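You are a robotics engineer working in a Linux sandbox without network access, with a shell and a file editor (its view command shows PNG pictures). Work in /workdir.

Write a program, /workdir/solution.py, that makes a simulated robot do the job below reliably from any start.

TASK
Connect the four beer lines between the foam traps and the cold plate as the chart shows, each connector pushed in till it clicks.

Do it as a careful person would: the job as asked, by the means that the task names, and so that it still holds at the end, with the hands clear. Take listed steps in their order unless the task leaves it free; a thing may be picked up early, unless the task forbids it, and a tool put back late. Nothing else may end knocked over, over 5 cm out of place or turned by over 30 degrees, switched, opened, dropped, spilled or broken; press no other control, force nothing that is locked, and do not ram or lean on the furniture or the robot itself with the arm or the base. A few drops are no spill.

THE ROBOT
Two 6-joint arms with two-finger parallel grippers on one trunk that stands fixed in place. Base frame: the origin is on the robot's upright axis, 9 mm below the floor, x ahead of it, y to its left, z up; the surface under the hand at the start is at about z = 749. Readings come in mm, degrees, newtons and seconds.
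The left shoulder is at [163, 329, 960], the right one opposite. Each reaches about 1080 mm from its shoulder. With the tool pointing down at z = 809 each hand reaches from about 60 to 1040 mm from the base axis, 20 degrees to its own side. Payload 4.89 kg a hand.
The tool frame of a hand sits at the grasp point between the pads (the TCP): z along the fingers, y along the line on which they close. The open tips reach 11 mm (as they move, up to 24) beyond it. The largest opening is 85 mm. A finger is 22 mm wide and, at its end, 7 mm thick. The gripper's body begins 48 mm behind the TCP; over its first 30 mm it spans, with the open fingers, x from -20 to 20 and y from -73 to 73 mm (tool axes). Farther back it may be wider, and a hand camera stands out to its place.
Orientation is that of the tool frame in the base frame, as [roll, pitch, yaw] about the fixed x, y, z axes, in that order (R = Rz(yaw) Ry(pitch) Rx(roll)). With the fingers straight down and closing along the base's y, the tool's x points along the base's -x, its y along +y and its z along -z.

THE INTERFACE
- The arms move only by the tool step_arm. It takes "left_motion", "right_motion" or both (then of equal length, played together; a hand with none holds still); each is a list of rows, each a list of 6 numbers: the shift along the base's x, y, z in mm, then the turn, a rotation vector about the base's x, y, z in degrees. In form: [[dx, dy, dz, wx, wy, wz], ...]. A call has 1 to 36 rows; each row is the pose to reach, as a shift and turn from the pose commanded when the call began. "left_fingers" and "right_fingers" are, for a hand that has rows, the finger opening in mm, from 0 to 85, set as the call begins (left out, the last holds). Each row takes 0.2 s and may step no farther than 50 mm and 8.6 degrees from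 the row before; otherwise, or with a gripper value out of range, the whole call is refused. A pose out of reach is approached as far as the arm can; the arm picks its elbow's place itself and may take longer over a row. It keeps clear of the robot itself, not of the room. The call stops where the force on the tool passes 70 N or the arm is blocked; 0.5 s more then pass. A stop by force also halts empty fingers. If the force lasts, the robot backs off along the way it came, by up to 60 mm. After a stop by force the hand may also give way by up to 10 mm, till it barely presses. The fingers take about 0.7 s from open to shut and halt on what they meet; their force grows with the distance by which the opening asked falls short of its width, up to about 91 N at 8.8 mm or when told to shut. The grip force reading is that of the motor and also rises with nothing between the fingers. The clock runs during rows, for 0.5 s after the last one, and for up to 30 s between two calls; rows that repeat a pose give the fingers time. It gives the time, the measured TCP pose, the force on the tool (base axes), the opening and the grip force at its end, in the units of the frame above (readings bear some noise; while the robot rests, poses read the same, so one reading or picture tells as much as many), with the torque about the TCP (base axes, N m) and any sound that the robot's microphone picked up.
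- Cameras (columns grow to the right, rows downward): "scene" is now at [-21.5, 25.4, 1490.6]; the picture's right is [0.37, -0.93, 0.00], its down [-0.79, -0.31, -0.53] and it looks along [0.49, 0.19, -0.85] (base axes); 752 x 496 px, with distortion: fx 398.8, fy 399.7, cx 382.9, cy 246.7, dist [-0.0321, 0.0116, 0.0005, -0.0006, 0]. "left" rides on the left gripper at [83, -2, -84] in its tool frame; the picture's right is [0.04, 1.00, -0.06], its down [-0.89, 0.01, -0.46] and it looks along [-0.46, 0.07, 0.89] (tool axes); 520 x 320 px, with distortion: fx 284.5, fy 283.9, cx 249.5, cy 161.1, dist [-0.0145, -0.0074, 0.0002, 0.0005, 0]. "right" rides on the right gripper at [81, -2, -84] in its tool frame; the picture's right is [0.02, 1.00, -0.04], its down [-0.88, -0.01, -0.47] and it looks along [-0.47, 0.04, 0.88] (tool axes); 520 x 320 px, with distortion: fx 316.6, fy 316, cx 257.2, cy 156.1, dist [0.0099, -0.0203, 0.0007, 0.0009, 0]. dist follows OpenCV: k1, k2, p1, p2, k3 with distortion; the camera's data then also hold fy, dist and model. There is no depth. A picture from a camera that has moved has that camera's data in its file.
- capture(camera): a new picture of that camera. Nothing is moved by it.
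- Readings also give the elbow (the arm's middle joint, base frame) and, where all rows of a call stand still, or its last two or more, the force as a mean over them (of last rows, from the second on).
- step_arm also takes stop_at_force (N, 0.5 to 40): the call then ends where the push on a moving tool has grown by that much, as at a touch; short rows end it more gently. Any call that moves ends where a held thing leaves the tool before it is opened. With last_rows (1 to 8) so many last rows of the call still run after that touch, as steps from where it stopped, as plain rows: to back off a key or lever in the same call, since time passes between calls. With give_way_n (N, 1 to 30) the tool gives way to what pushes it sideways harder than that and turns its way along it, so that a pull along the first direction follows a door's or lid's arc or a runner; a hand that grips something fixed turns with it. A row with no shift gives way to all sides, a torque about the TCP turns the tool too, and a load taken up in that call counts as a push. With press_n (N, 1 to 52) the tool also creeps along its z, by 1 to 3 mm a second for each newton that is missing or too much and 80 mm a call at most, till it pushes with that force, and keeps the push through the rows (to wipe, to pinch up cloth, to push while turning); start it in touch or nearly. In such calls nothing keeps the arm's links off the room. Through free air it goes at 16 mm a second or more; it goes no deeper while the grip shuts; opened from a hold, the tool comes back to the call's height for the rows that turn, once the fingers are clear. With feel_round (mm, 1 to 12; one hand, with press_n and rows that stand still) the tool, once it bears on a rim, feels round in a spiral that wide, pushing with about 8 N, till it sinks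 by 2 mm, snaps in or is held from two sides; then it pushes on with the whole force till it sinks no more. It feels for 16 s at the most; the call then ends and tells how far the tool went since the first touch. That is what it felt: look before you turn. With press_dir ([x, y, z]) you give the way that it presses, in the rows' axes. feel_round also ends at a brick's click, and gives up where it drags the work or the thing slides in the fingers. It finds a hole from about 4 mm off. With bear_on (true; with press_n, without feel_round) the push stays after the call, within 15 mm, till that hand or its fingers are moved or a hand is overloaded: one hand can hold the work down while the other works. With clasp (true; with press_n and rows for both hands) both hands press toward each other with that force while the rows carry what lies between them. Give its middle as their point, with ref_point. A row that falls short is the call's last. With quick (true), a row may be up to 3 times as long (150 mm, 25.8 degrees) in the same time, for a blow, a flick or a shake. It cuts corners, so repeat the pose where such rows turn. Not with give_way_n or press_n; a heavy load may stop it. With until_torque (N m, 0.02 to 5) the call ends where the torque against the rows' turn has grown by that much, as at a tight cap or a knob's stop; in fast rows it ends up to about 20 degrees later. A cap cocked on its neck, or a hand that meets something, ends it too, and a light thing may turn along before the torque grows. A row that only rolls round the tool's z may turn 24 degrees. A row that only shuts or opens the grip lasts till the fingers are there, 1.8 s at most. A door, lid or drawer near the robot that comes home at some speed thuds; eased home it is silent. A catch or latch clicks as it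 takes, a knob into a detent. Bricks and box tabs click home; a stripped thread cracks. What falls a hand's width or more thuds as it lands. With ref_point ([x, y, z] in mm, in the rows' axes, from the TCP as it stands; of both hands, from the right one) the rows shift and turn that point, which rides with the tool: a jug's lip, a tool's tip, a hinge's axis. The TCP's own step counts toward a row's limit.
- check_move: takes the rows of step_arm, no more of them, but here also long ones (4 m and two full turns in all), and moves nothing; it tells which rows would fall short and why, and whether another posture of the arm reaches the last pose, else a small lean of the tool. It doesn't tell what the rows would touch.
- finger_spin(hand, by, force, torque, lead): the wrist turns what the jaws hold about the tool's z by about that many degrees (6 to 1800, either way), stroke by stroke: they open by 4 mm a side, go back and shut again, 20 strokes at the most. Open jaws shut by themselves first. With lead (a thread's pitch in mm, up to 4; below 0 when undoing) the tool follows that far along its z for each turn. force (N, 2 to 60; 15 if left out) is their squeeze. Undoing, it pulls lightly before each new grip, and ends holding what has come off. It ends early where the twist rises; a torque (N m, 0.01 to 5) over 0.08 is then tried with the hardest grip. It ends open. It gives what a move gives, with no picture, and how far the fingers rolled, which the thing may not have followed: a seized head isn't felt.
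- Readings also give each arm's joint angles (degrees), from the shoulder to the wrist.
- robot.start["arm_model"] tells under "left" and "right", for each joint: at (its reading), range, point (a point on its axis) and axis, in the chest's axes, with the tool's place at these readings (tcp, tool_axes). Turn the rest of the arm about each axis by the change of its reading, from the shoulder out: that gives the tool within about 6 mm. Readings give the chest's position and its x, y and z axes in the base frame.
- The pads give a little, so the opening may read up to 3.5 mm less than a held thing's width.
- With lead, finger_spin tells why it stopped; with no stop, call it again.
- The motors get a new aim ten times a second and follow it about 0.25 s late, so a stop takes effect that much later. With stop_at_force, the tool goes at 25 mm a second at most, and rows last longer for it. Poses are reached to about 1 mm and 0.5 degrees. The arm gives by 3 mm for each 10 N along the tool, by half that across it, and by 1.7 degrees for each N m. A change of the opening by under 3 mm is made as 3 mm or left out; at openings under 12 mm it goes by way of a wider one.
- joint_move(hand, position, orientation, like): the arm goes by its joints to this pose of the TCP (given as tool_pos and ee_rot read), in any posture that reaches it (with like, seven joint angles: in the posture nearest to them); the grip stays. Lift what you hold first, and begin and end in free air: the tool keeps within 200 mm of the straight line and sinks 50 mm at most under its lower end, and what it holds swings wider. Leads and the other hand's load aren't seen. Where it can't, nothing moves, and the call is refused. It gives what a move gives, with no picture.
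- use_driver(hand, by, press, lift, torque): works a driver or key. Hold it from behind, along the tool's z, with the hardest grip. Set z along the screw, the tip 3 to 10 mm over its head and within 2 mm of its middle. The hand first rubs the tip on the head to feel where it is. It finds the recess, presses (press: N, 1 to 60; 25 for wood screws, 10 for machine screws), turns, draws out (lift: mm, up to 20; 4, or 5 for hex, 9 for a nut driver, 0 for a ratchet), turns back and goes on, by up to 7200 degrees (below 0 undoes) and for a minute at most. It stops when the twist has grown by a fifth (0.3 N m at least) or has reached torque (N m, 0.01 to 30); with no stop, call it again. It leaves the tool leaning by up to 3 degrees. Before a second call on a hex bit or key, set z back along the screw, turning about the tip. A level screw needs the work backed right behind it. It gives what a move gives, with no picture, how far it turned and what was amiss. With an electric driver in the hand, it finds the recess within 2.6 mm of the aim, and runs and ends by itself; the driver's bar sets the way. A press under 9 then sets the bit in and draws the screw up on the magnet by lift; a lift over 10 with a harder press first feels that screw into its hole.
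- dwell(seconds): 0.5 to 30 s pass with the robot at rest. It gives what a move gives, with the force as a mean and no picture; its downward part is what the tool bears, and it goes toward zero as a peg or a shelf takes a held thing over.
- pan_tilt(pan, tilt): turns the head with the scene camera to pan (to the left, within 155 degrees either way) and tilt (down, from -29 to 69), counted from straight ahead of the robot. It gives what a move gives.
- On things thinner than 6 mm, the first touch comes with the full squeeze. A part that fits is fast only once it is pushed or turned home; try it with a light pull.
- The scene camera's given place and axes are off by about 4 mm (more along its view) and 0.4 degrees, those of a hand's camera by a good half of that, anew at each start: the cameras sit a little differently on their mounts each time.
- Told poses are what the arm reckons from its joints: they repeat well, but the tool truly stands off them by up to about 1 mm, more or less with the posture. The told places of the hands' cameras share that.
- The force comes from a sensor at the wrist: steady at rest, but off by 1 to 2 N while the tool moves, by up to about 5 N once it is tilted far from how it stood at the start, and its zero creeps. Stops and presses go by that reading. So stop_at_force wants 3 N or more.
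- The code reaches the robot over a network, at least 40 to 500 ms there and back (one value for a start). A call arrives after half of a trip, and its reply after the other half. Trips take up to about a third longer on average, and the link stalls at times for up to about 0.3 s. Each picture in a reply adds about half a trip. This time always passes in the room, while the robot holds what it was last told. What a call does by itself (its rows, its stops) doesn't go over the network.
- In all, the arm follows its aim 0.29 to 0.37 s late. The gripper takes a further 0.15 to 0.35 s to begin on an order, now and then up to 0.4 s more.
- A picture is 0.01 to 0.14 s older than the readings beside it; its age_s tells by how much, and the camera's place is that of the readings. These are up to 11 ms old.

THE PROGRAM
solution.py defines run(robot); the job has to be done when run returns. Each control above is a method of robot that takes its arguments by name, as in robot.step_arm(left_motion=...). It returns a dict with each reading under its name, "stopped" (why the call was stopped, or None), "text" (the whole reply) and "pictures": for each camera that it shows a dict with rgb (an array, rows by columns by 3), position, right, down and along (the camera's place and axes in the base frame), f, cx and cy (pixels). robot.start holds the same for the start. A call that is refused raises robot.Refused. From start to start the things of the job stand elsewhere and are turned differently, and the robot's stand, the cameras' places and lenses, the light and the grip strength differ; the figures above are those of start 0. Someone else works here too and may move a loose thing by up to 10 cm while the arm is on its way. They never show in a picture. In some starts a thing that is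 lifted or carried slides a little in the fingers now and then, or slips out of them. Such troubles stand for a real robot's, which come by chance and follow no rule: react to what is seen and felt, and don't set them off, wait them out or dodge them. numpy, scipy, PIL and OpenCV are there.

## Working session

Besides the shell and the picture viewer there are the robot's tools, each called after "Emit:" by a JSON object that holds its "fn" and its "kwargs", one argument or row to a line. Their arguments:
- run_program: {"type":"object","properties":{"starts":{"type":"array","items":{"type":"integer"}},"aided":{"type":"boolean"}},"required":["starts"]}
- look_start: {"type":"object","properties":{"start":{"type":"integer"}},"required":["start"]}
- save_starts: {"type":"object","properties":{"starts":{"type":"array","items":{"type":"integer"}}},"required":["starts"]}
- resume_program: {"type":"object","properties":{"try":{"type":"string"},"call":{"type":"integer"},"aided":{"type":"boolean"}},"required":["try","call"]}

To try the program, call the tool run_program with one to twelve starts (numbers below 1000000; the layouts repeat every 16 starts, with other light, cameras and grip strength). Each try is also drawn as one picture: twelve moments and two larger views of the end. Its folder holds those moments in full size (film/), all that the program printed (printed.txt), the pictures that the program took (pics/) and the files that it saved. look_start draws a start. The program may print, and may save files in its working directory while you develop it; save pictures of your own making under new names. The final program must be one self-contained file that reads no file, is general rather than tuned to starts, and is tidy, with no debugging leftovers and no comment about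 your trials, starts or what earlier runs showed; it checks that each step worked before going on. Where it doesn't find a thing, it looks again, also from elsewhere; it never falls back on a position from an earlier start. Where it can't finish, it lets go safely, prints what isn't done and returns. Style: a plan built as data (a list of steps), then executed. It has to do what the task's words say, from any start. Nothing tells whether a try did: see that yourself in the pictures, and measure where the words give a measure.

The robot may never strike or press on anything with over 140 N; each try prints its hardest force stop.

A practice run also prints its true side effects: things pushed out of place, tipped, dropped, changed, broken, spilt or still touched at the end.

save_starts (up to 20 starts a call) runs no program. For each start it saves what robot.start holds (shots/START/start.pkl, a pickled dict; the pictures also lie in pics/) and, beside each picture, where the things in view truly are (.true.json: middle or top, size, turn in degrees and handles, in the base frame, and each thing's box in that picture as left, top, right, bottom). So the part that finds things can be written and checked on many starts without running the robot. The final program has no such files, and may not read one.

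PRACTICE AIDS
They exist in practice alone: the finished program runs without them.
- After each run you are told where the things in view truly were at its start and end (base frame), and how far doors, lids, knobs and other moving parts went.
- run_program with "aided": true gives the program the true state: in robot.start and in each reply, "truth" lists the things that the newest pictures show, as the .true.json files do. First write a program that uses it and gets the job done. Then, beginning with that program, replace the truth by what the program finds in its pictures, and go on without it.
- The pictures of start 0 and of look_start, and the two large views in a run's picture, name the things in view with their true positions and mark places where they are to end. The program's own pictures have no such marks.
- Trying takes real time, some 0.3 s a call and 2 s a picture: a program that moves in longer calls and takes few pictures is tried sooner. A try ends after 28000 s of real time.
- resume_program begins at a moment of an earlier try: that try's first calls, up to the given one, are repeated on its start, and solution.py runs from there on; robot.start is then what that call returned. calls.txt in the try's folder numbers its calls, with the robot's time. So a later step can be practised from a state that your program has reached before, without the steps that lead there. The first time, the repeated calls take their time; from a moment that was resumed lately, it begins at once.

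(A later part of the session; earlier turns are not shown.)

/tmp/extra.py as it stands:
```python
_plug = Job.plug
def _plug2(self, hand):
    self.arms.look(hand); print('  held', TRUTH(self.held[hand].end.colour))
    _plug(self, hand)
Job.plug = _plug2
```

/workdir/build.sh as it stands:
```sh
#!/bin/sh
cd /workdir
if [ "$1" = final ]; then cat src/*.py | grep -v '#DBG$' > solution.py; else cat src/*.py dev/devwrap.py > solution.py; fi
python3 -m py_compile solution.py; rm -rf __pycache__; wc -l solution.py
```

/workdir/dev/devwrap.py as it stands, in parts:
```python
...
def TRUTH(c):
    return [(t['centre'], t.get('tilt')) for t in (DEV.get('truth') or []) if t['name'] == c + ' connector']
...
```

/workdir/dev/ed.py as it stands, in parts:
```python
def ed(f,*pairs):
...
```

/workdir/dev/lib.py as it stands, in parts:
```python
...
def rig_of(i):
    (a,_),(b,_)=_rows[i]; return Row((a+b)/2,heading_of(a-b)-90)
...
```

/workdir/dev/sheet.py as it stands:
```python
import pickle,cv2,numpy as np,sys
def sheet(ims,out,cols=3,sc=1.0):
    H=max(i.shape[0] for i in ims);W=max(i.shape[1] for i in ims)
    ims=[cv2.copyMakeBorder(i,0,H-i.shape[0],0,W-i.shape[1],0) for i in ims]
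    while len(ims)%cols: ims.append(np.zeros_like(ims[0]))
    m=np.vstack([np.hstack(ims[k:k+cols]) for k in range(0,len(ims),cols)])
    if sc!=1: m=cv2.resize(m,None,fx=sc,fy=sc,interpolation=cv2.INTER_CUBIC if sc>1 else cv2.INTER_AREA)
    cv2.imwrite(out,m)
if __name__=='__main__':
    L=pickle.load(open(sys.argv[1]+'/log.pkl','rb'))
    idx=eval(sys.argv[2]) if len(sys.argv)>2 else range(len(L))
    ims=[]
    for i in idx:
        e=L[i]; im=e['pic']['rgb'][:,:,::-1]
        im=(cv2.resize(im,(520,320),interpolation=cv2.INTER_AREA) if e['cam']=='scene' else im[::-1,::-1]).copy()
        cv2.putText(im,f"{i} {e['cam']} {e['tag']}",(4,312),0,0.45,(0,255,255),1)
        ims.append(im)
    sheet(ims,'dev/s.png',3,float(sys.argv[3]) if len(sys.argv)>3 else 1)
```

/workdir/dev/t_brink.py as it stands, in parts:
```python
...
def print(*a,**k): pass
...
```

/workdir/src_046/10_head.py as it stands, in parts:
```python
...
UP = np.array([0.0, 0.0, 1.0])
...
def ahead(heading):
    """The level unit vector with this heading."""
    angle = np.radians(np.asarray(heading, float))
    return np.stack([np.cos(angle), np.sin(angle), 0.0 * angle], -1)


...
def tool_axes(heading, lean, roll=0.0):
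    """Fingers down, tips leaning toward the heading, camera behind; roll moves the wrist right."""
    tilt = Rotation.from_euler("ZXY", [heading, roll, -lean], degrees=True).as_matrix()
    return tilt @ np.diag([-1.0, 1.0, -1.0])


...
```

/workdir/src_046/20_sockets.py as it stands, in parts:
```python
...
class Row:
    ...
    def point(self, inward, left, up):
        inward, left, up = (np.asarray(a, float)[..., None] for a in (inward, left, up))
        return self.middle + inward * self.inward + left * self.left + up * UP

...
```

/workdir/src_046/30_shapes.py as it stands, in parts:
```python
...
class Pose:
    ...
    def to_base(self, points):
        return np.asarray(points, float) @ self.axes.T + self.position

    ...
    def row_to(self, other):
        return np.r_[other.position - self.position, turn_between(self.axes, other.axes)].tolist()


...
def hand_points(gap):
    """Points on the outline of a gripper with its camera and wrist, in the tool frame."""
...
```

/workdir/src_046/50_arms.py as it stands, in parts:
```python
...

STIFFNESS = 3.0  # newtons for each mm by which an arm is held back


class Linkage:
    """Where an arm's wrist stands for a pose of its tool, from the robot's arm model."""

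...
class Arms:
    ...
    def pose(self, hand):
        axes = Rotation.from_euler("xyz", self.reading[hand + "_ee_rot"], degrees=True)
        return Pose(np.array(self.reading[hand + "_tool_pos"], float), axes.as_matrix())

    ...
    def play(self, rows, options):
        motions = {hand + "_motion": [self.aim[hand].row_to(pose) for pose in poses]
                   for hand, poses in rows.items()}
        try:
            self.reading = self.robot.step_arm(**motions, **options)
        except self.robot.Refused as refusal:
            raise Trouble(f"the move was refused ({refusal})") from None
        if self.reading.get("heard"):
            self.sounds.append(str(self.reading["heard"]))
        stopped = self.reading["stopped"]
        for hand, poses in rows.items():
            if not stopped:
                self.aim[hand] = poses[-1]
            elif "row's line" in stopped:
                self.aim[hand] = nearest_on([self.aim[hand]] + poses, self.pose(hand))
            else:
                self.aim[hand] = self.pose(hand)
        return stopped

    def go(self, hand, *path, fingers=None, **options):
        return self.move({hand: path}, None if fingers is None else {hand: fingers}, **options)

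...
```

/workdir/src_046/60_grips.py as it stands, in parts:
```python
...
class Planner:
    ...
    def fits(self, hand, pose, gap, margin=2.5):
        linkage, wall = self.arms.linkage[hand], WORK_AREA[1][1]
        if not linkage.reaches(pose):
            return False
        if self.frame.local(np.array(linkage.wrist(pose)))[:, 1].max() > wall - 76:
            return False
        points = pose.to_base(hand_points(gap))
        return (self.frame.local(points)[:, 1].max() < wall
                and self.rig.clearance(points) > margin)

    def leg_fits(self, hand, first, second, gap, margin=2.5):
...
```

```bash
cd /workdir && PYTHONPATH=dev:$PYTHONPATH python3 - <<'E'
from lib import *
B=[b for b in pickle.load(open(sorted(glob.glob('runs/*/beam.pkl'))[-1],'rb')) if b[0]==-60 and b[1]<850]
def pts(r): return np.array([r*ahead(a)+z*UP for a in range(0,360,20) for z in range(-180,-40,10)])
for name,H in [('hand',hand_points(20))]+[(f'cyl{r}',pts(r)) for r in (0,40)]:
    best=[]
    for zt in range(815,900,5):
        v=[]
        for y,z,h,lean,roll,x,t in B:
            P=Pose(np.array([x+2.5,y,z],float),tool_axes(h,lean,roll)).to_base(H); P=P[P[:,2]<zt]
            v.append(P[:,0].min() if len(P) else 999)
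        best.append((np.ptp(v),zt,np.round(v)))
    print(name,*sorted(best,key=lambda b:b[0])[0]); print('   ',*sorted(best,key=lambda b:np.ptp(b[2][:7])+(b[2][0]>900)*99)[0])
print([ (i,round(rig_of(i).point(-250,-150)[0])) for i in (0,1,2,3,5,7,8,9,26,11,12,13,14,15)])
E
```

```text
hand 83.93554234522034 830 [152. 147. 148. 155. 119.  74. 148. 150. 151. 139. 158. 139. 147. 153.]
    83.93554234522034 830 [152. 147. 148. 155. 119.  74. 148. 150. 151. 139. 158. 139. 147. 153.]
cyl0 54.540449768827244 855 [218. 212. 211. 217. 200. 170. 212. 192. 197. 183. 202. 181. 163. 192.]
    821.0404497688272 815 [218. 212. 218. 217. 206. 178. 212. 999. 999. 999. 999. 999. 999. 999.]
cyl40 56.32131694001092 855 [178. 172. 170. 178. 160. 129. 173. 153. 157. 142. 163. 140. 122. 153.]
    862.2136270604992 815 [178. 172. 177. 178. 165. 137. 173. 999. 999. 999. 999. 999. 999. 999.]Traceback (most recent call last):
  File "<stdin>", line 13, in <module>
TypeError: Row.point() missing 1 required positional argument: 'up'
```

```bash
cd /workdir && cat > solution.py <<'E'
def run(robot):
    for rows in ([[0,0,-3*k,0,0,0] for k in range(1,6)], [[0,0,10,0,0,0]]*3):
        r=robot.step_arm(right_motion=rows,stop_at_force=7)
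        print(r['right_tool_pos'],[k for k in r if not k.startswith(('left','chest'))],[l for l in r['text'].split('\n') if not l.startswith(('left','right_','chest'))])
E
```

```text
(no output)
```

Emit:
{"fn": "resume_program", "kwargs": {
  "try": "046_start120",
  "call": 573
}}

```text
start 120: the program ran to its end; ended at 835 s after 2 calls; force stops 0; side effects: white line a is still touched; picture: runs/049_start120/film.png
truly, at the start (base frame, mm): red beer line middle [424.0, 174.0, 736.0]; red connector middle [413.0, 418.0, 739.0], turned 0.0 degrees; red connector middle [424.0, -52.0, 742.0], turned 7.0 degrees; yellow beer line middle [323.0, 260.0, 735.0]; yellow connector middle [305.0, 503.0, 739.0], turned 174.0 degrees; yellow connector middle [397.0, 30.0, 739.0], turned 18.0 degrees; blue beer line middle [368.0, 179.0, 737.0]; blue connector middle [345.0, 415.0, 739.0], turned 18.0 degrees; blue connector middle [312.0, -57.0, 739.0], turned 154.0 degrees; white beer line middle [249.0, 175.0, 735.0]; white connector middle [256.0, 420.0, 739.0], turned -179.0 degrees; white connector middle [236.0, -71.0, 739.0], turned -8.0 degrees; line chart middle [686.0, 169.0, 873.0], turned -90.0 degrees; whisky box middle [399.0, -200.0, 749.0], turned -90.0 degrees; whisky box middle [329.0, -201.0, 749.0], turned -87.0 degrees; tweed purse middle [588.0, -217.0, 743.0]
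truly, at the end (base frame, mm): red beer line middle [338.0, 240.0, 751.0]; red connector middle [430.0, 389.0, 770.0], turned 90.0 degrees; yellow beer line middle [313.0, 221.0, 750.0]; yellow connector middle [431.0, 340.0, 770.0], turned 99.0 degrees; yellow connector middle [435.0, 129.0, 770.0], turned -70.0 degrees; blue beer line middle [333.0, 127.0, 749.0]; blue connector middle [432.0, 291.0, 770.0], turned -94.0 degrees; blue connector middle [438.0, -18.0, 770.0], turned -79.0 degrees; white beer line middle [283.0, 208.0, 749.0]; white connector middle [351.0, 443.0, 744.0], turned -27.0 degrees; white connector middle [206.0, -25.0, 739.0], turned 160.0 degrees; whisky box middle [259.0, -203.0, 749.0], turned -89.0 degrees; whisky box middle [329.0, -201.0, 749.0], turned -87.0 degrees; brown carton left top flap middle [390.0, -345.0, 739.0], turned to 0.0 degrees (shut 90.0, open 0.0); brown carton front top flap middle [421.0, -361.0, 733.0], turned to 0.0 degrees (shut 90.0, open 0.0); brown carton left wall middle [344.0, -416.0, 739.0], turned to 2.0 degrees (shut 90.0, open 0.0)
truly, parts that move: brown carton left top flap turns from 90 (shut) to 0 (open) degrees: 0 at the start, 0 to 0 on the way, 0 at the end; brown carton front top flap turns from 90 (shut) to 0 (open) degrees: 0 at the start, 0 to 0 on the way, 0 at the end; brown carton left wall turns from 90 (shut) to 0 (open) degrees: 2 at the start, 2 to 2 on the way, 2 at the end
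[208.4, -16.4, 775.3] ['stopped', 'text', 't', 'right_tool_pos', 'right_ee_rot', 'right_ft_force', 'right_wrist_torque', 'right_finger_gap', 'right_grasp_force', 'right_joint angles', 'right_elbow', 'right hand out of reach, approached as far as the arm can', "right joints allow a turn about the tool's z of", 'head pan, tilt', 'stops so far', 'pictures'] ['t: 833.7', "right hand out of reach, approached as far as the arm can: row 1 (row 1: the arm would meet the robot's body; short by 3.0 mm and 0.0 degrees)", "right joints allow a turn about the tool's z of: [10.0, -170.0]", 'head pan, tilt: [26.0, 63.8]', 'stops so far: 1, the hardest at 70 N']
[208.5, -16.5, 785.3] ['stopped', 'text', 't', 'right_tool_pos', 'right_ee_rot', 'right_ft_force', 'right_mean force', 'right_wrist_torque', 'right_finger_gap', 'right_grasp_force', 'right_joint angles', 'right_elbow', "right joints allow a turn about the tool's z of", 'head pan, tilt', 'stops so far', 'pictures'] ['t: 835.2', "right joints allow a turn about the tool's z of: [10.0, -340.0]", 'head pan, tilt: [26.0, 63.8]', 'stops so far: 1, the hardest at 70 N']
```

```bash
cd /workdir && cp /tmp/final_046.py solution.py; sed -n 1,48p src/10_head.py; cat src/65_insertion.py | grep -v DBG
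```

```text
"""Connect the four beer lines between the foam traps and the cold plate as the chart shows.

The left hand serves the foam traps and the right hand the cold plate. The robot finds the two
rows of sockets, calibrates each hand camera on them and reads the chart. Then, line by line, it
takes one connector in each hand, carries the line over and pushes each connector in until it
clicks. Lengths are in mm, angles in degrees and forces in newtons, all in the base frame.
"""
import contextlib
import functools
import itertools
from dataclasses import dataclass, field, replace

import cv2
import numpy as np
from scipy import ndimage
from scipy.optimize import least_squares
from scipy.spatial import cKDTree
from scipy.spatial.transform import Rotation

HANDS = ("left", "right")
OTHER = {"left": "right", "right": "left"}
SIDE = {"left": 1, "right": -1}
SOCKET_NAMES = {"left": ("ALE", "PALE", "PORTER", "CIDER"),
                "right": ("socket 1", "socket 2", "socket 3", "socket 4")}
COLOURS = ("red", "yellow", "blue", "white")
UP = np.array([0.0, 0.0, 1.0])

# Rough sizes of the things; places, heights and the sockets' spacing are measured at each start.
TABLE_GUESS = 742.0
SOCKET_HEIGHT, SOCKET_PITCH, SOCKET_RADIUS = 40.0, 50.0, 11.5
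BLOCK_HALF_WIDTH, BLOCK_DEPTH, BLOCK_HEIGHT = 111.0, 95.0, 78.0
TRAP_SETBACK, TRAP_HALF_WIDTH, TRAP_HEIGHT = 8.0, 95.0, 150.0
PIN_LENGTH, BARREL_LENGTH, BARREL_RADIUS, FERRULE_LENGTH = 13.7, 29.4, 7.8, 7.8
PIN_RADIUS, BARREL_GAPS, EMPTY_GAP = 4.2, (13.3, 17.5), 4.4
TUBE_RADIUS, TUBE_LENGTH, TUBE_STEP = 3.5, 470.0, 8.0
CHART_SETBACK = 260.0
# The table in front of the blocks, counted from between their faces: (inward, left) of two
# corners of what is mapped. A wall stands along the left side; the front edge is open.
WORK_AREA = (-274.0, -400.0), (70.0, 376.0)
EDGE = -258.0
BRINK = EDGE + 22


class Trouble(Exception):
    """A step did not work; the message says what was seen or felt."""


# ------------------------------------------------------------------------------------ geometry
# ----------------------------------------------------------------------------------- insertion

# Where the hand tries the socket (up, left); a connector may sit tilted between the pads.
SEARCH = ([(up, 0) for up in (0, -2, 2, -4, 4, -6)]
          + list(itertools.product((-1, 1, -3), (1.5, -1.5))) + [(6, 0), (-8, 0)]
          + list(itertools.product((3, -5, 5, -7), (1.5, -1.5))))
# How deep the pin is on the socket's chamfer, past it, where it is held up, and at the catch.
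ON_CHAMFER, ENTERED, GUIDED, AT_CATCH = 0.9, 2.4, 6.0, 12.5


class Insertion:
    """Puts a held connector into its socket by feel. At the mouth pose the pin just gets there."""

    def __init__(self, planner, grip, mouth):
        self.planner, self.arms, self.inward = planner, planner.arms, planner.frame.inward
        self.grip, self.hand, self.mouth = grip, grip.hand, mouth
        self.tip, self.sags = grip.tip, True
        self.tare = self.arms.force(self.hand), self.arms.torque(self.hand)
        self.arms.sounds.clear()

    def place(self, depth, up=0.0, left=0.0):
        across = self.mouth.axes[:, 1]
        return self.mouth.shifted(depth * self.inward + up * np.cross(self.inward, across)
                                  + left * across)

    def on_axis(self, depth):
        return self.place(depth).to_base(self.grip.tip)

    def depth(self):
        return (self.arms.pose(self.hand).to_base(self.tip) - self.on_axis(0)) @ self.inward

    def holds_barrel(self):
        return BARREL_GAPS[0] < self.arms.gap(self.hand) < BARREL_GAPS[1]

    def shift(self, shift, **options):
        return self.arms.go(self.hand, self.arms.aim[self.hand].shifted(shift), **options)

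    def press(self, wanted):
        """Push with about this force, and give way to what cants the pin in its socket."""
        force = self.arms.force(self.hand) - self.tare[0]
        lever = self.arms.pose(self.hand).position - self.on_axis(4)
        moment = 1000 * (self.arms.torque(self.hand) - self.tare[1]) + np.cross(lever, force)
        canting = np.cross(self.inward, moment) / (BARREL_LENGTH + PIN_LENGTH)
        along = force @ self.inward * self.inward
        sideways = np.clip((0.6 * canting + 0.3 * (force - along)) / STIFFNESS, -2, 2)
        self.shift((wanted * self.inward + along) / STIFFNESS + sideways, step=2.5)

    def press_to(self, depth, forces):
        """Push with these forces in turn till the pin is this deep. Gives whether it got there."""
        for force in forces:
            if self.depth() < depth:
                self.press(force)
        return self.depth() >= depth

    def press_till_click(self, forces):
        """Push harder and harder, unless the hand gets farther than the pin can."""
        limit = self.depth() + AT_CATCH - GUIDED
        for force in forces:
            if not self.arms.heard("snap") and self.depth() < limit:
                self.press(force)
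        self.press(0)

    def withdraw(self, clear=8.0):
        back = max(self.depth() + clear, 0.0) * self.inward
        self.arms.go(self.hand, self.arms.pose(self.hand).shifted(-back), step=5)

    def touch(self, up, left):
        """Set the pin gently against whatever lies ahead of this place, and give its depth."""
        if not self.holds_barrel():
            raise Trouble("the barrel has slipped out of the fingers")
        start = self.place(min(self.depth(), -3.0), up, left)
        self.arms.go(self.hand, start)
        self.arms.settle(self.hand, start, 0.4)
        self.shift((10 - self.depth()) * self.inward, step=1.2, stop_at_force=4)
        self.press(12)
        return self.depth()

    def find_socket(self):
        """Touch the socket's rim for its true depth, then try places till the pin sinks past it."""
        self.mouth = self.place(self.touch(0, -8))
        for up, left in SEARCH:
            self.withdraw(3.0)
            if self.touch(up, left) > ON_CHAMFER and self.press_to(ENTERED, (12, 12)):
                self.tip = self.arms.pose(self.hand).to_tool(self.on_axis(self.depth()))
                self.sags = up >= 0
                return
        raise Trouble("the pin sinks in nowhere")

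    def pitch(self, angle):
        """Lean the hand about the pin's tip, if there is room; a positive angle lowers the rear."""
        axes = turn(-angle * self.mouth.axes[:, 1]) @ self.mouth.axes
        if not self.planner.fits(self.hand, pose_with(axes, self.tip, self.on_axis(8)), 16, 0.0):
            return False
        tip = self.arms.pose(self.hand).to_base(self.tip) + 2.5 * self.inward
        self.arms.go(self.hand, pose_with(axes, self.tip, tip), step=1.2)
        return True

    def is_caught(self):
        """Whether the socket holds the pin against a nudge from the side."""
        across = self.mouth.axes[:, 1]
        self.press(0)
        before = self.arms.force(self.hand)
        self.shift(2.5 * across)
        resistance = (before - self.arms.force(self.hand)) @ across
        self.shift(-2.5 * across)
        return resistance > 2.0

    def ease_in(self):
        """Slide the pin on till the socket guides it, levelling a barrel that sits tilted."""
        for angle in np.array([0, 6, 12, 18, 24, -6, -12]) * (1 if self.sags else -1):
            if (angle == 0 or self.pitch(angle)) and self.press_to(GUIDED, (16, 16, 20)):
                break
        else:
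            raise Trouble(f"the pin sticks {self.depth():.0f} mm deep")
        if not self.is_caught():
            raise Trouble("the barrel slides back between the pads")
        home = pose_with(self.arms.aim[self.hand].axes, self.tip, self.on_axis(PIN_LENGTH + 2))
        if angle and not self.planner.fits(self.hand, home, 16, 0.0):
            self.change_grip(self.place(self.depth()), 0)

    def change_grip(self, pose, gap):
        self.arms.set_fingers(self.hand, 24)
        self.arms.go(self.hand, pose, step=5)
        self.arms.settle(self.hand, pose, 0.8)
        self.arms.set_fingers(self.hand, gap)

    def push_home(self):
        """Push by the barrel's sides. Where the pads slide, push on its rear face instead."""
        behind = pose_with(self.mouth.axes, [-11, 0, tip_reach(0) - 3],
                           self.on_axis(-PIN_LENGTH - BARREL_LENGTH))
        for _ in range(3):
            self.press_till_click((24, 32, 40, 46, 52, 52, 55) * self.holds_barrel())
            if self.arms.heard("snap") and self.holds_barrel():
                return
            self.change_grip(behind, 9.5)
            self.shift(18 * self.inward, step=1.7, stop_at_force=10)
            self.press_till_click((20, 30, 38, 45, 50, 55, 55, 60, 60))
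            self.change_grip(self.place(GUIDED), 0)
            if not self.holds_barrel():
                raise Trouble("it has dropped out of the socket")
        if not self.arms.heard("snap"):
            raise Trouble("it does not click")

    def pull(self):
        """A connector that is home bears a light pull. Then it is pressed to its seat again."""
        home = self.depth()
        for force in (-3, -3):
            self.press(force)
        if self.depth() < home - 1.5 or self.arms.heard("pop"):
            raise Trouble("it comes out again")
        for force in (15, 25, 25, 0):
            self.press(force)
```

```bash
cd /workdir && PYTHONPATH=dev:$PYTHONPATH python3 - <<'E'
from ed import ed
ed('src/50_arms.py',
('''        stopped = self.reading["stopped"]
        for hand''','''        stopped = self.reading["stopped"] or self.fell_short(rows)
        for hand'''),
('''    def go(self, hand,''','''    def fell_short(self, rows):
        """A pose out of reach ends a call too, but only the reply's text tells of it."""
        for hand, poses in rows.items():
            if (f"{hand} hand out of reach" in self.reading["text"]
                    and np.linalg.norm(self.pose(hand).row_to(poses[-1])) > 3):
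                return "the pose is out of reach"
        return None

    def go(self, hand,'''),
('''is held back

''','''is held back
# The robot keeps a gripper out of the room behind and below this edge of the deck under its arms.
DECK_FRONT, DECK_TOP = 152.0, 830.0

'''))
ed('src/60_grips.py',
('''        points = pose.to_base(hand_points(gap))
''','''        points = pose.to_base(hand_points(gap))
        if ((points[:, 0] < DECK_FRONT) & (points[:, 2] < DECK_TOP)).any():
            return False
'''))
E
./build.sh final; sed -n 1,8p src/50_arms.py
```

```text
1976 solution.py
# ---------------------------------------------------------------------------------------- arms

STIFFNESS = 3.0  # newtons for each mm by which an arm is held back
# The robot keeps a gripper out of the room behind and below this edge of the deck under its arms.
DECK_FRONT, DECK_TOP = 152.0, 830.0


class Linkage:
```

Emit:
{"fn": "save_starts", "kwargs": {
  "starts": [120]
}}

```text
shots/120: start.pkl, pics/000_scene.true.json, pics/000_right.true.json, pics/000_left.true.json
```

```bash
cd /workdir && PYTHONPATH=dev:$PYTHONPATH python3 dev/mkresume.py runs/046_start120 120 runs/038_start104 blue,yellow,red
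```

```text
2047 solution.py
left 22 0.09028521771331555 [442.9 316.  770. ]
right 22 0.0519989906079843 [448.8  56.1 770.2]
```

Emit:
{"fn": "resume_program", "kwargs": {
  "try": "046_start120",
  "call": 543
}}

```text
start 120: the program ran to its end; ended at 933 s after 102 calls; force stops 1, the hardest at 70 N; side effects: none; picture: runs/051_start120/film.png
truly, at the start (base frame, mm): red beer line middle [424.0, 174.0, 736.0]; red connector middle [413.0, 418.0, 739.0], turned 0.0 degrees; red connector middle [424.0, -52.0, 742.0], turned 7.0 degrees; yellow beer line middle [323.0, 260.0, 735.0]; yellow connector middle [305.0, 503.0, 739.0], turned 174.0 degrees; yellow connector middle [397.0, 30.0, 739.0], turned 18.0 degrees; blue beer line middle [368.0, 179.0, 737.0]; blue connector middle [345.0, 415.0, 739.0], turned 18.0 degrees; blue connector middle [312.0, -57.0, 739.0], turned 154.0 degrees; white beer line middle [249.0, 175.0, 735.0]; white connector middle [256.0, 420.0, 739.0], turned -179.0 degrees; white connector middle [236.0, -71.0, 739.0], turned -8.0 degrees; line chart middle [686.0, 169.0, 873.0], turned -90.0 degrees; whisky box middle [399.0, -200.0, 749.0], turned -90.0 degrees; whisky box middle [329.0, -201.0, 749.0], turned -87.0 degrees; tweed purse middle [588.0, -217.0, 743.0]
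truly, at the end (base frame, mm): red beer line middle [338.0, 240.0, 756.0]; red connector middle [430.0, 389.0, 770.0], turned 90.0 degrees; red connector middle [436.0, 80.0, 770.0], turned 98.0 degrees; yellow beer line middle [313.0, 217.0, 753.0]; yellow connector middle [431.0, 340.0, 770.0], turned 99.0 degrees; yellow connector middle [435.0, 130.0, 770.0], turned -69.0 degrees; blue beer line middle [333.0, 127.0, 749.0]; blue connector middle [432.0, 291.0, 770.0], turned -94.0 degrees; blue connector middle [438.0, -18.0, 770.0], turned -79.0 degrees; white beer line middle [317.0, 153.0, 758.0]; white connector middle [433.0, 242.0, 770.0], turned -89.0 degrees; white connector middle [437.0, 31.0, 770.0], turned -89.0 degrees; whisky box middle [329.0, -201.0, 749.0], turned -87.0 degrees; whisky box middle [399.0, -200.0, 749.0], turned -90.0 degrees; whisky box middle [259.0, -203.0, 749.0], turned -89.0 degrees; shortbread box middle [479.0, -250.0, 750.0], turned -91.0 degrees
```

```bash
cd /workdir && ./build.sh final; d=$(ls runs | tail -1); grep -E "STEP (take|lay|carry)|plan|took|Trying|Stopped|All four|CRASH|Error" runs/$d/out.txt | cut -c1-170
```

```text
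1976 solution.py
[2]   plan white 7.6 [(11.0, 1.2), (11.0, 1.0)] []
[2] STEP take the white line's connector for CIDER
[17]   took -0.2 15.6 [-0.6  0.3 -0.1] [-0.4 -0.1 -3.8 -0.1 -0.3  0.4]
[18] STEP take the white line's connector for socket 3
[31]   took -0.4 15.6 [-0.9 -0.8  0.8] [ 0.2  0.6 -0.3  0.1  0.5 -0.3]
[32] STEP carry the white line to its sockets
[102] All four lines are connected as the chart shows.
```

```bash
cd /workdir && ./build.sh final && python3 -m py_compile solution.py && awk 'length>100' solution.py | wc -l; grep -c "DBG\|TRUTH\|pickle\|open(" solution.py; rm -rf src_052; cp -r src src_052; cp solution.py /tmp/final_052.py; md5sum solution.py
```

```text
1976 solution.py
0
0
f7f5817dcb4af9f0eba0e8e7d4cf751d  solution.py
```

Emit:
{"fn": "run_program", "kwargs": {
  "starts": [128,129,130,131,132,133,134,135,136,137,138,139]
}}

```text
start 128: the program ran to its end; ended at 677 s after 518 calls; force stops 0; side effects: none; picture: runs/052_start128/film.png
truly, at the start (base frame, mm): red beer line middle [407.0, 241.0, 753.0]; red connector middle [381.0, 486.0, 757.0], turned -176.0 degrees; red connector middle [426.0, -5.0, 757.0], turned 180.0 degrees; yellow beer line middle [278.0, 203.0, 753.0]; yellow connector middle [288.0, 445.0, 757.0], turned -16.0 degrees; yellow connector middle [281.0, -44.0, 757.0], turned 177.0 degrees; blue beer line middle [459.0, 282.0, 753.0]; blue connector middle [464.0, 528.0, 757.0], turned 174.0 degrees; blue connector middle [483.0, 38.0, 757.0], turned -166.0 degrees; white beer line middle [329.0, 306.0, 753.0]; white connector middle [333.0, 552.0, 757.0], turned 180.0 degrees; white connector middle [325.0, 60.0, 757.0], turned -4.0 degrees; whisky box middle [460.0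, -118.0, 766.0], turned -91.0 degrees; shortbread box middle [536.0, -122.0, 766.0], turned -87.0 degrees; whisky box middle [384.0, -131.0, 766.0], turned -87.0 degrees; line chart middle [742.0, 248.0, 884.0], turned -94.0 degrees
truly, at the end (base frame, mm): red beer line middle [385.0, 295.0, 769.0]; red connector middle [485.0, 460.0, 789.0], turned 120.0 degrees; red connector middle [491.0, 151.0, 789.0], turned -61.0 degrees; yellow beer line middle [369.0, 292.0, 772.0]; yellow connector middle [486.0, 411.0, 789.0], turned 93.0 degrees; yellow connector middle [490.0, 201.0, 789.0], turned 90.0 degrees; blue beer line middle [386.0, 198.0, 768.0]; blue connector middle [487.0, 361.0, 788.0], turned 100.0 degrees; blue connector middle [493.0, 52.0, 789.0], turned 87.0 degrees; white beer line middle [369.0, 194.0, 769.0]; white connector middle [488.0, 312.0, 788.0], turned 102.0 degrees; white connector middle [492.0, 102.0, 789.0], turned 45.0 degrees; whisky box middle [460.0, -118.0, 766.0], turned -91.0 degrees; whisky box middle [384.0, -131.0, 766.0], turned -87.0 degrees; shortbread box middle [536.0, -122.0, 766.0], turned -87.0 degrees; whisky box middle [318.0, -151.0, 766.0], turned -83.0 degrees
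All four lines are connected as the chart shows.

start 129: the program ran to its end; ended at 780 s after 534 calls; force stops 1, the hardest at 81 N; side effects: none; picture: runs/052_start129/film.png
truly, at the start (base frame, mm): red beer line middle [373.0, 246.0, 743.0]; red connector middle [360.0, 489.0, 747.0], turned -177.0 degrees; red connector middle [348.0, 2.0, 747.0], turned 166.0 degrees; yellow beer line middle [252.0, 213.0, 743.0]; yellow connector middle [252.0, 454.0, 747.0], turned -168.0 degrees; yellow connector middle [229.0, -30.0, 747.0], turned -3.0 degrees; blue beer line middle [413.0, 173.0, 743.0]; blue connector middle [435.0, 418.0, 747.0], turned 174.0 degrees; blue connector middle [430.0, -68.0, 747.0], turned 9.0 degrees; white beer line middle [280.0, 232.0, 745.0]; white connector middle [266.0, 478.0, 747.0], turned -178.0 degrees; white connector middle [298.0, -14.0, 747.0], turned 5.0 degrees; line chart middle [746.0, 101.0, 880.0], turned -90.0 degrees; shortbread box middle [493.0, -184.0, 758.0], turned -87.0 degrees; tweed purse middle [597.0, -196.0, 752.0]; whisky box middle [413.0, -185.0, 758.0], turned -90.0 degrees
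truly, at the end (base frame, mm): red beer line middle [344.0, 241.0, 760.0]; red connector middle [444.0, 406.0, 779.0], turned -178.0 degrees; red connector middle [449.0, 96.0, 779.0], turned 10.0 degrees; yellow beer line middle [325.0, 239.0, 762.0]; yellow connector middle [445.0, 356.0, 779.0], turned 99.0 degrees; yellow connector middle [448.0, 146.0, 779.0], turned 75.0 degrees; blue beer line middle [345.0, 141.0, 758.0]; blue connector middle [446.0, 305.0, 779.0], turned 94.0 degrees; blue connector middle [451.0, -5.0, 779.0], turned 88.0 degrees; white beer line middle [327.0, 138.0, 760.0]; white connector middle [446.0, 255.0, 779.0], turned 92.0 degrees; white connector middle [450.0, 45.0, 779.0], turned 89.0 degrees; whisky box middle [343.0, -186.0, 758.0], turned -87.0 degrees; whisky box middle [413.0, -185.0, 758.0], turned -90.0 degrees; whisky box middle [273.0, -187.0, 758.0], turned -89.0 degrees; shortbread box middle [493.0, -184.0, 758.0], turned -87.0 degrees
truly, parts that move: brown carton left top flap turns from 90 (shut) to 0 (open) degrees: 0 at the start, 0 to 0 on the way, 0 at the end
All four lines are connected as the chart shows.

start 130: the program ran to its end; ended at 752 s after 504 calls; force stops 0; side effects: none; picture: runs/052_start130/film.png
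truly, at the start (base frame, mm): red beer line middle [771.0, 136.0, 744.0]; red connector middle [883.0, 353.0, 745.0], turned 149.0 degrees; red connector middle [651.0, -78.0, 744.0], turned -29.0 degrees; yellow beer line middle [631.0, 120.0, 741.0]; yellow connector middle [675.0, 360.0, 745.0], turned 164.0 degrees; yellow connector middle [568.0, -117.0, 745.0], turned -22.0 degrees; blue beer line middle [759.0, 128.0, 743.0]; blue connector middle [825.0, 364.0, 745.0], turned -9.0 degrees; blue connector middle [698.0, -108.0, 744.0], turned 168.0 degrees; white beer line middle [665.0, 30.0, 741.0]; white connector middle [758.0, 257.0, 745.0], turned 150.0 degrees; white connector middle [612.0, -207.0, 745.0], turned -16.0 degrees; whisky box middle [544.0, -293.0, 755.0], turned -105.0 degrees; whisky box middle [612.0, -296.0, 755.0], turned -102.0 degrees; whisky box middle [680.0, -312.0, 755.0], turned -105.0 degrees; shortbread box middle [750.0, -358.0, 756.0], turned -105.0 degrees
truly, at the end (base frame, mm): red beer line middle [722.0, 118.0, 763.0]; red connector middle [857.0, 249.0, 775.0], turned -102.0 degrees; red connector middle [787.0, -51.0, 775.0], turned -107.0 degrees; yellow beer line middle [702.0, 115.0, 763.0]; yellow connector middle [846.0, 202.0, 775.0], turned 92.0 degrees; yellow connector middle [798.0, -4.0, 775.0], turned -72.0 degrees; blue beer line middle [704.0, 24.0, 761.0]; blue connector middle [835.0, 155.0, 775.0], turned -110.0 degrees; blue connector middle [765.0, -145.0, 775.0], turned -100.0 degrees; white beer line middle [698.0, 61.0, 759.0]; white connector middle [823.0, 109.0, 775.0], turned 114.0 degrees; white connector middle [776.0, -98.0, 775.0], turned -73.0 degrees; whisky box middle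 [612.0, -296.0, 755.0], turned -102.0 degrees; whisky box middle [680.0, -312.0, 755.0], turned -105.0 degrees; whisky box middle [544.0, -293.0, 755.0], turned -105.0 degrees; shortbread box middle [750.0, -358.0, 756.0], turned -105.0 degrees
All four lines are connected as the chart shows.

start 131: the program ran to its end; ended at 587 s after 437 calls; force stops 0; side effects: none; picture: runs/052_start131/film.png
truly, at the start (base frame, mm): red beer line middle [750.0, 121.0, 738.0]; red connector middle [830.0, 352.0, 742.0], turned 153.0 degrees; red connector middle [688.0, -111.0, 742.0], turned 149.0 degrees; yellow beer line middle [656.0, 71.0, 738.0]; yellow connector middle [697.0, 309.0, 742.0], turned -169.0 degrees; yellow connector middle [582.0, -162.0, 742.0], turned 171.0 degrees; blue beer line middle [823.0, 64.0, 738.0]; blue connector middle [859.0, 307.0, 742.0], turned 171.0 degrees; blue connector middle [763.0, -174.0, 742.0], turned 160.0 degrees; white beer line middle [686.0, 49.0, 738.0]; white connector middle [751.0, 284.0, 742.0], turned 157.0 degrees; white connector middle [640.0, -191.0, 742.0], turned -9.0 degrees; whisky box middle [639.0, -309.0, 752.0], turned -103.0 degrees; whisky box middle [561.0, -293.0, 752.0], turned -107.0 degrees; whisky box middle [707.0, -327.0, 752.0], turned -106.0 degrees; shortbread box middle [784.0, -348.0, 754.0], turned -103.0 degrees
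truly, at the end (base frame, mm): red beer line middle [759.0, 95.0, 753.0]; red connector middle [899.0, 229.0, 773.0], turned -105.0 degrees; red connector middle [821.0, -69.0, 773.0], turned -99.0 degrees; yellow beer line middle [741.0, 102.0, 756.0]; yellow connector middle [887.0, 183.0, 773.0], turned 136.0 degrees; yellow connector middle [833.0, -22.0, 773.0], turned 72.0 degrees; blue beer line middle [733.0, 6.0, 755.0]; blue connector middle [875.0, 136.0, 773.0], turned -146.0 degrees; blue connector middle [796.0, -162.0, 773.0], turned -102.0 degrees; white beer line middle [717.0, 6.0, 754.0]; white connector middle [862.0, 89.0, 773.0], turned 86.0 degrees; white connector middle [809.0, -115.0, 773.0], turned 48.0 degrees; whisky box middle [639.0, -309.0, 752.0], turned -103.0 degrees; whisky box middle [707.0, -327.0, 752.0], turned -106.0 degrees; whisky box middle [561.0, -293.0, 752.0], turned -107.0 degrees; shortbread box middle [784.0, -348.0, 754.0], turned -103.0 degrees
All four lines are connected as the chart shows.

start 132: the program ran to its end; ended at 700 s after 506 calls; force stops 0; side effects: none; picture: runs/052_start132/film.png
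truly, at the start (base frame, mm): 
truly, at the end (base frame, mm): 
Trying again: could not take the white line's connector for CIDER: the fingers stand 23 mm apart, 5 mm above their place
Trying again: could not take the red line's connector for ALE: the fingers stand 22 mm apart, 3 mm above their place
All four lines are connected as the chart shows.

start 133: the program ran to its end; ended at 688 s after 459 calls; force stops 0; side effects: none; picture: runs/052_start133/film.png
truly, at the start (base frame, mm): red beer line middle [608.0, 96.0, 750.0]; red connector middle [683.0, 328.0, 754.0], turned 173.0 degrees; red connector middle [517.0, -131.0, 754.0], turned 164.0 degrees; yellow beer line middle [527.0, 84.0, 750.0]; yellow connector middle [557.0, 321.0, 754.0], turned 0.0 degrees; yellow connector middle [445.0, -145.0, 754.0], turned 164.0 degrees; blue beer line middle [685.0, 71.0, 750.0]; blue connector middle [737.0, 309.0, 753.0], turned -169.0 degrees; blue connector middle [617.0, -165.0, 754.0], turned -16.0 degrees; white beer line middle [546.0, 63.0, 750.0]; white connector middle [623.0, 296.0, 754.0], turned 164.0 degrees; white connector middle [484.0, -172.0, 754.0], turned -11.0 degrees; whisky box middle [515.0, -298.0, 763.0], turned -103.0 degrees; whisky box middle [448.0, -281.0, 763.0], turned -105.0 degrees; whisky box middle [583.0, -316.0, 763.0], turned -106.0 degrees; shortbread box middle [661.0, -336.0, 764.0], turned -103.0 degrees
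truly, at the end (base frame, mm): red beer line middle [631.0, 113.0, 764.0]; red connector middle [772.0, 244.0, 785.0], turned -111.0 degrees; red connector middle [695.0, -55.0, 785.0], turned 22.0 degrees; yellow beer line middle [614.0, 114.0, 765.0]; yellow connector middle [759.0, 196.0, 785.0], turned -162.0 degrees; yellow connector middle [707.0, -8.0, 785.0], turned -52.0 degrees; blue beer line middle [609.0, 22.0, 764.0]; blue connector middle [747.0, 148.0, 785.0], turned -144.0 degrees; blue connector middle [670.0, -151.0, 785.0], turned 61.0 degrees; white beer line middle [592.0, 17.0, 766.0]; white connector middle [735.0, 101.0, 785.0], turned -164.0 degrees; white connector middle [682.0, -103.0, 785.0], turned -90.0 degrees; whisky box middle [515.0, -298.0, 763.0], turned -103.0 degrees; whisky box middle [583.0, -316.0, 763.0], turned -106.0 degrees; whisky box middle [448.0, -281.0, 763.0], turned -105.0 degrees; shortbread box middle [661.0, -336.0, 764.0], turned -103.0 degrees
All four lines are connected as the chart shows.

start 134: the program ran to its end; ended at 662 s after 483 calls; force stops 0; side effects: none; picture: runs/052_start134/film.png
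truly, at the start (base frame, mm): 
truly, at the end (base frame, mm): 
All four lines are connected as the chart shows.

start 135: the program ran to its end; ended at 705 s after 441 calls; force stops 0; side effects: none; picture: runs/052_start135/film.png
truly, at the start (base frame, mm): red beer line middle [418.0, 248.0, 740.0]; red connector middle [411.0, 492.0, 742.0], turned 3.0 degrees; red connector middle [452.0, 9.0, 742.0], turned -165.0 degrees; yellow beer line middle [348.0, 358.0, 738.0]; yellow connector middle [277.0, 589.0, 742.0], turned -43.0 degrees; yellow connector middle [361.0, 114.0, 742.0], turned 175.0 degrees; blue beer line middle [458.0, 326.0, 738.0]; blue connector middle [433.0, 571.0, 742.0], turned -174.0 degrees; blue connector middle [493.0, 83.0, 742.0], turned -113.0 degrees; white beer line middle [414.0, 261.0, 738.0]; white connector middle [356.0, 495.0, 742.0], turned -171.0 degrees; white connector middle [493.0, 34.0, 742.0], turned -159.0 degrees; whisky box middle [497.0, -91.0, 754.0], turned -87.0 degrees; shortbread box middle [577.0, -84.0, 752.0], turned 96.0 degrees; whisky box middle [425.0, -119.0, 754.0], turned -85.0 degrees; tweed purse middle [672.0, -57.0, 747.0]
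truly, at the end (base frame, mm): red beer line middle [401.0, 329.0, 754.0]; red connector middle [491.0, 499.0, 774.0], turned 100.0 degrees; red connector middle [517.0, 191.0, 774.0], turned 93.0 degrees; yellow beer line middle [383.0, 325.0, 759.0]; yellow connector middle [495.0, 450.0, 773.0], turned 106.0 degrees; yellow connector middle [513.0, 240.0, 774.0], turned 92.0 degrees; blue beer line middle [410.0, 231.0, 753.0]; blue connector middle [499.0, 401.0, 774.0], turned 137.0 degrees; blue connector middle [525.0, 94.0, 774.0], turned -89.0 degrees; white beer line middle [393.0, 231.0, 763.0]; white connector middle [503.0, 352.0, 774.0], turned 108.0 degrees; white connector middle [521.0, 142.0, 774.0], turned -81.0 degrees; whisky box middle [497.0, -91.0, 754.0], turned -87.0 degrees; whisky box middle [425.0, -119.0, 754.0], turned -85.0 degrees; shortbread box middle [577.0, -84.0, 752.0], turned 96.0 degrees; whisky box middle [344.0, -145.0, 754.0], turned -84.0 degrees
All four lines are connected as the chart shows.

start 136: the program ran to its end; ended at 845 s after 558 calls; force stops 0; side effects: none; picture: runs/052_start136/film.png
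truly, at the start (base frame, mm): red beer line middle [424.0, 174.0, 736.0]; red connector middle [413.0, 419.0, 739.0], turned 1.0 degrees; red connector middle [422.0, -52.0, 742.0], turned 8.0 degrees; yellow beer line middle [322.0, 259.0, 735.0]; yellow connector middle [304.0, 502.0, 739.0], turned 174.0 degrees; yellow connector middle [399.0, 30.0, 739.0], turned 19.0 degrees; blue beer line middle [368.0, 179.0, 737.0]; blue connector middle [345.0, 416.0, 739.0], turned 18.0 degrees; blue connector middle [308.0, -56.0, 739.0], turned 152.0 degrees; white beer line middle [249.0, 175.0, 735.0]; white connector middle [256.0, 420.0, 739.0], turned -180.0 degrees; white connector middle [235.0, -71.0, 739.0], turned -8.0 degrees; line chart middle [686.0, 168.0, 873.0], turned -90.0 degrees; tweed purse middle [588.0, -217.0, 743.0]; shortbread box middle [479.0, -250.0, 750.0], turned -91.0 degrees; whisky box middle [399.0, -200.0, 749.0], turned -90.0 degrees
truly, at the end (base frame, mm): red beer line middle [340.0, 218.0, 750.0]; red connector middle [430.0, 389.0, 770.0], turned -89.0 degrees; red connector middle [436.0, 81.0, 770.0], turned 89.0 degrees; yellow beer line middle [313.0, 219.0, 750.0]; yellow connector middle [431.0, 340.0, 770.0], turned 95.0 degrees; yellow connector middle [435.0, 129.0, 770.0], turned -78.0 degrees; blue beer line middle [331.0, 129.0, 750.0]; blue connector middle [432.0, 291.0, 770.0], turned -96.0 degrees; blue connector middle [438.0, -17.0, 770.0], turned -84.0 degrees; white beer line middle [314.0, 124.0, 753.0]; white connector middle [433.0, 242.0, 770.0], turned 99.0 degrees; white connector middle [437.0, 31.0, 770.0], turned 65.0 degrees; whisky box middle [329.0, -201.0, 749.0], turned -87.0 degrees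; whisky box middle [399.0, -200.0, 749.0], turned -90.0 degrees; whisky box middle [259.0, -203.0, 749.0], turned -89.0 degrees; shortbread box middle [479.0, -250.0, 750.0], turned -91.0 degrees
truly, parts that move: brown carton left top flap turns from 90 (shut) to 0 (open) degrees: 0 at the start, 0 to 0 on the way, 0 at the end
All four lines are connected as the chart shows.

start 137: the program ran to its end; ended at 704 s after 485 calls; force stops 0; side effects: none; picture: runs/052_start137/film.png
truly, at the start (base frame, mm): red beer line middle [761.0, 45.0, 753.0]; red connector middle [799.0, 286.0, 755.0], turned -7.0 degrees; red connector middle [743.0, -196.0, 755.0], turned -178.0 degrees; yellow beer line middle [718.0, 80.0, 751.0]; yellow connector middle [727.0, 319.0, 755.0], turned 3.0 degrees; yellow connector middle [646.0, -152.0, 755.0], turned 154.0 degrees; blue beer line middle [835.0, 27.0, 751.0]; blue connector middle [910.0, 260.0, 755.0], turned 160.0 degrees; blue connector middle [789.0, -212.0, 755.0], turned -180.0 degrees; white beer line middle [792.0, 78.0, 751.0]; white connector middle [868.0, 309.0, 755.0], turned 169.0 degrees; white connector middle [688.0, -143.0, 755.0], turned -32.0 degrees; whisky box middle [631.0, -348.0, 765.0], turned -103.0 degrees; whisky box middle [706.0, -309.0, 765.0], turned -97.0 degrees; whisky box middle [777.0, -336.0, 765.0], turned -98.0 degrees; shortbread box middle [862.0, -314.0, 765.0], turned -92.0 degrees
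truly, at the end (base frame, mm): red beer line middle [780.0, 109.0, 767.0]; red connector middle [907.0, 254.0, 785.0], turned -103.0 degrees; red connector middle [862.0, -50.0, 785.0], turned -94.0 degrees; yellow beer line middle [773.0, 84.0, 771.0]; yellow connector middle [900.0, 207.0, 785.0], turned 134.0 degrees; yellow connector middle [869.0, -3.0, 785.0], turned -87.0 degrees; blue beer line middle [770.0, 33.0, 768.0]; blue connector middle [893.0, 160.0, 785.0], turned 77.0 degrees; blue connector middle [847.0, -144.0, 785.0], turned 91.0 degrees; white beer line middle [755.0, 31.0, 769.0]; white connector middle [886.0, 113.0, 785.0], turned -124.0 degrees; white connector middle [854.0, -97.0, 786.0], turned -103.0 degrees; whisky box middle [706.0, -309.0, 765.0], turned -97.0 degrees; whisky box middle [777.0, -336.0, 765.0], turned -98.0 degrees; shortbread box middle [862.0, -314.0, 765.0], turned -92.0 degrees; whisky box middle [631.0, -348.0, 765.0], turned -103.0 degrees
All four lines are connected as the chart shows.

start 138: the program ran to its end; ended at 906 s after 627 calls; force stops 0; side effects: none; picture: runs/052_start138/film.png
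truly, at the start (base frame, mm): red beer line middle [459.0, 232.0, 739.0]; red connector middle [479.0, 470.0, 743.0], turned 6.0 degrees; red connector middle [421.0, -7.0, 743.0], turned -178.0 degrees; yellow beer line middle [298.0, 236.0, 720.0]; yellow connector middle [350.0, 466.0, 745.0], turned -37.0 degrees; yellow connector middle [311.0, -1.0, 743.0], turned -166.0 degrees; blue beer line middle [484.0, 250.0, 743.0]; blue connector middle [528.0, 489.0, 743.0], turned 40.0 degrees; blue connector middle [443.0, 9.0, 743.0], turned -5.0 degrees; white beer line middle [509.0, 202.0, 741.0]; white connector middle [455.0, 433.0, 744.0], turned 59.0 degrees; white connector middle [493.0, -41.0, 743.0], turned 171.0 degrees; shortbread box middle [555.0, -148.0, 755.0], turned -116.0 degrees; whisky box middle [463.0, -179.0, 753.0], turned -98.0 degrees; whisky box middle [397.0, -134.0, 753.0], turned -88.0 degrees; tweed purse middle [688.0, -170.0, 747.0]
truly, at the end (base frame, mm): red beer line middle [460.0, 240.0, 756.0]; red connector middle [575.0, 401.0, 775.0], turned -103.0 degrees; red connector middle [538.0, 94.0, 776.0], turned -176.0 degrees; yellow beer line middle [441.0, 233.0, 759.0]; yellow connector middle [569.0, 352.0, 775.0], turned 100.0 degrees; yellow connector middle [544.0, 143.0, 775.0], turned 81.0 degrees; blue beer line middle [451.0, 180.0, 760.0]; blue connector middle [563.0, 302.0, 775.0], turned -100.0 degrees; blue connector middle [526.0, -5.0, 775.0], turned -96.0 degrees; white beer line middle [443.0, 178.0, 762.0]; white connector middle [557.0, 253.0, 775.0], turned -94.0 degrees; white connector middle [532.0, 44.0, 775.0], turned -92.0 degrees; whisky box middle [397.0, -134.0, 753.0], turned -88.0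 degrees; shortbread box middle [555.0, -148.0, 755.0], turned -116.0 degrees; whisky box middle [463.0, -179.0, 753.0], turned -98.0 degrees; whisky box middle [318.0, -220.0, 753.0], turned -60.0 degrees
Trying again: could not push home the yellow line's connector for PALE: could not ease the pin in: the pin sticks 5 mm deep
All four lines are connected as the chart shows.

start 139: the program ran to its end; ended at 731 s after 457 calls; force stops 0; side effects: none; picture: runs/052_start139/film.png
truly, at the start (base frame, mm): red beer line middle [410.0, 329.0, 754.0]; red connector middle [387.0, 571.0, 758.0], turned -172.0 degrees; red connector middle [406.0, 84.0, 758.0], turned 179.0 degrees; yellow beer line middle [329.0, 354.0, 754.0]; yellow connector middle [303.0, 112.0, 758.0], turned 167.0 degrees; blue beer line middle [459.0, 281.0, 754.0]; blue connector middle [432.0, 526.0, 758.0], turned -175.0 degrees; blue connector middle [493.0, 37.0, 758.0], turned -171.0 degrees; white beer line middle [378.0, 290.0, 754.0]; white connector middle [347.0, 532.0, 758.0], turned -167.0 degrees; white connector middle [370.0, 45.0, 758.0], turned 174.0 degrees; shortbread box middle [603.0, -93.0, 767.0], turned -44.0 degrees; tweed purse middle [688.0, -41.0, 761.0]; whisky box middle [510.0, -133.0, 767.0], turned -82.0 degrees; whisky box middle [432.0, -118.0, 767.0], turned -83.0 degrees; line chart middle [751.0, 272.0, 892.0], turned -83.0 degrees
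truly, at the end (base frame, mm): red beer line middle [401.0, 304.0, 769.0]; red connector middle [486.0, 478.0, 789.0], turned 177.0 degrees; red connector middle [517.0, 171.0, 789.0], turned 62.0 degrees; yellow beer line middle [382.0, 302.0, 772.0]; yellow connector middle [490.0, 430.0, 788.0], turned 105.0 degrees; yellow connector middle [512.0, 219.0, 789.0], turned 72.0 degrees; blue beer line middle [409.0, 210.0, 771.0]; blue connector middle [496.0, 381.0, 789.0], turned 104.0 degrees; blue connector middle [527.0, 75.0, 789.0], turned -75.0 degrees; white beer line middle [393.0, 205.0, 771.0]; white connector middle [500.0, 333.0, 789.0], turned 98.0 degrees; white connector middle [522.0, 123.0, 789.0], turned 91.0 degrees; whisky box middle [432.0, -118.0, 767.0], turned -83.0 degrees; whisky box middle [510.0, -133.0, 767.0], turned -82.0 degrees; shortbread box middle [603.0, -93.0, 767.0], turned -44.0 degrees; whisky box middle [368.0, -155.0, 767.0], turned -80.0 degrees
truly, parts that move: brown carton left bottom flap turns from 90 (shut) to 0 (open) degrees: 0 at the start, 0 to 0 on the way, 0 at the end
All four lines are connected as the chart shows.
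```

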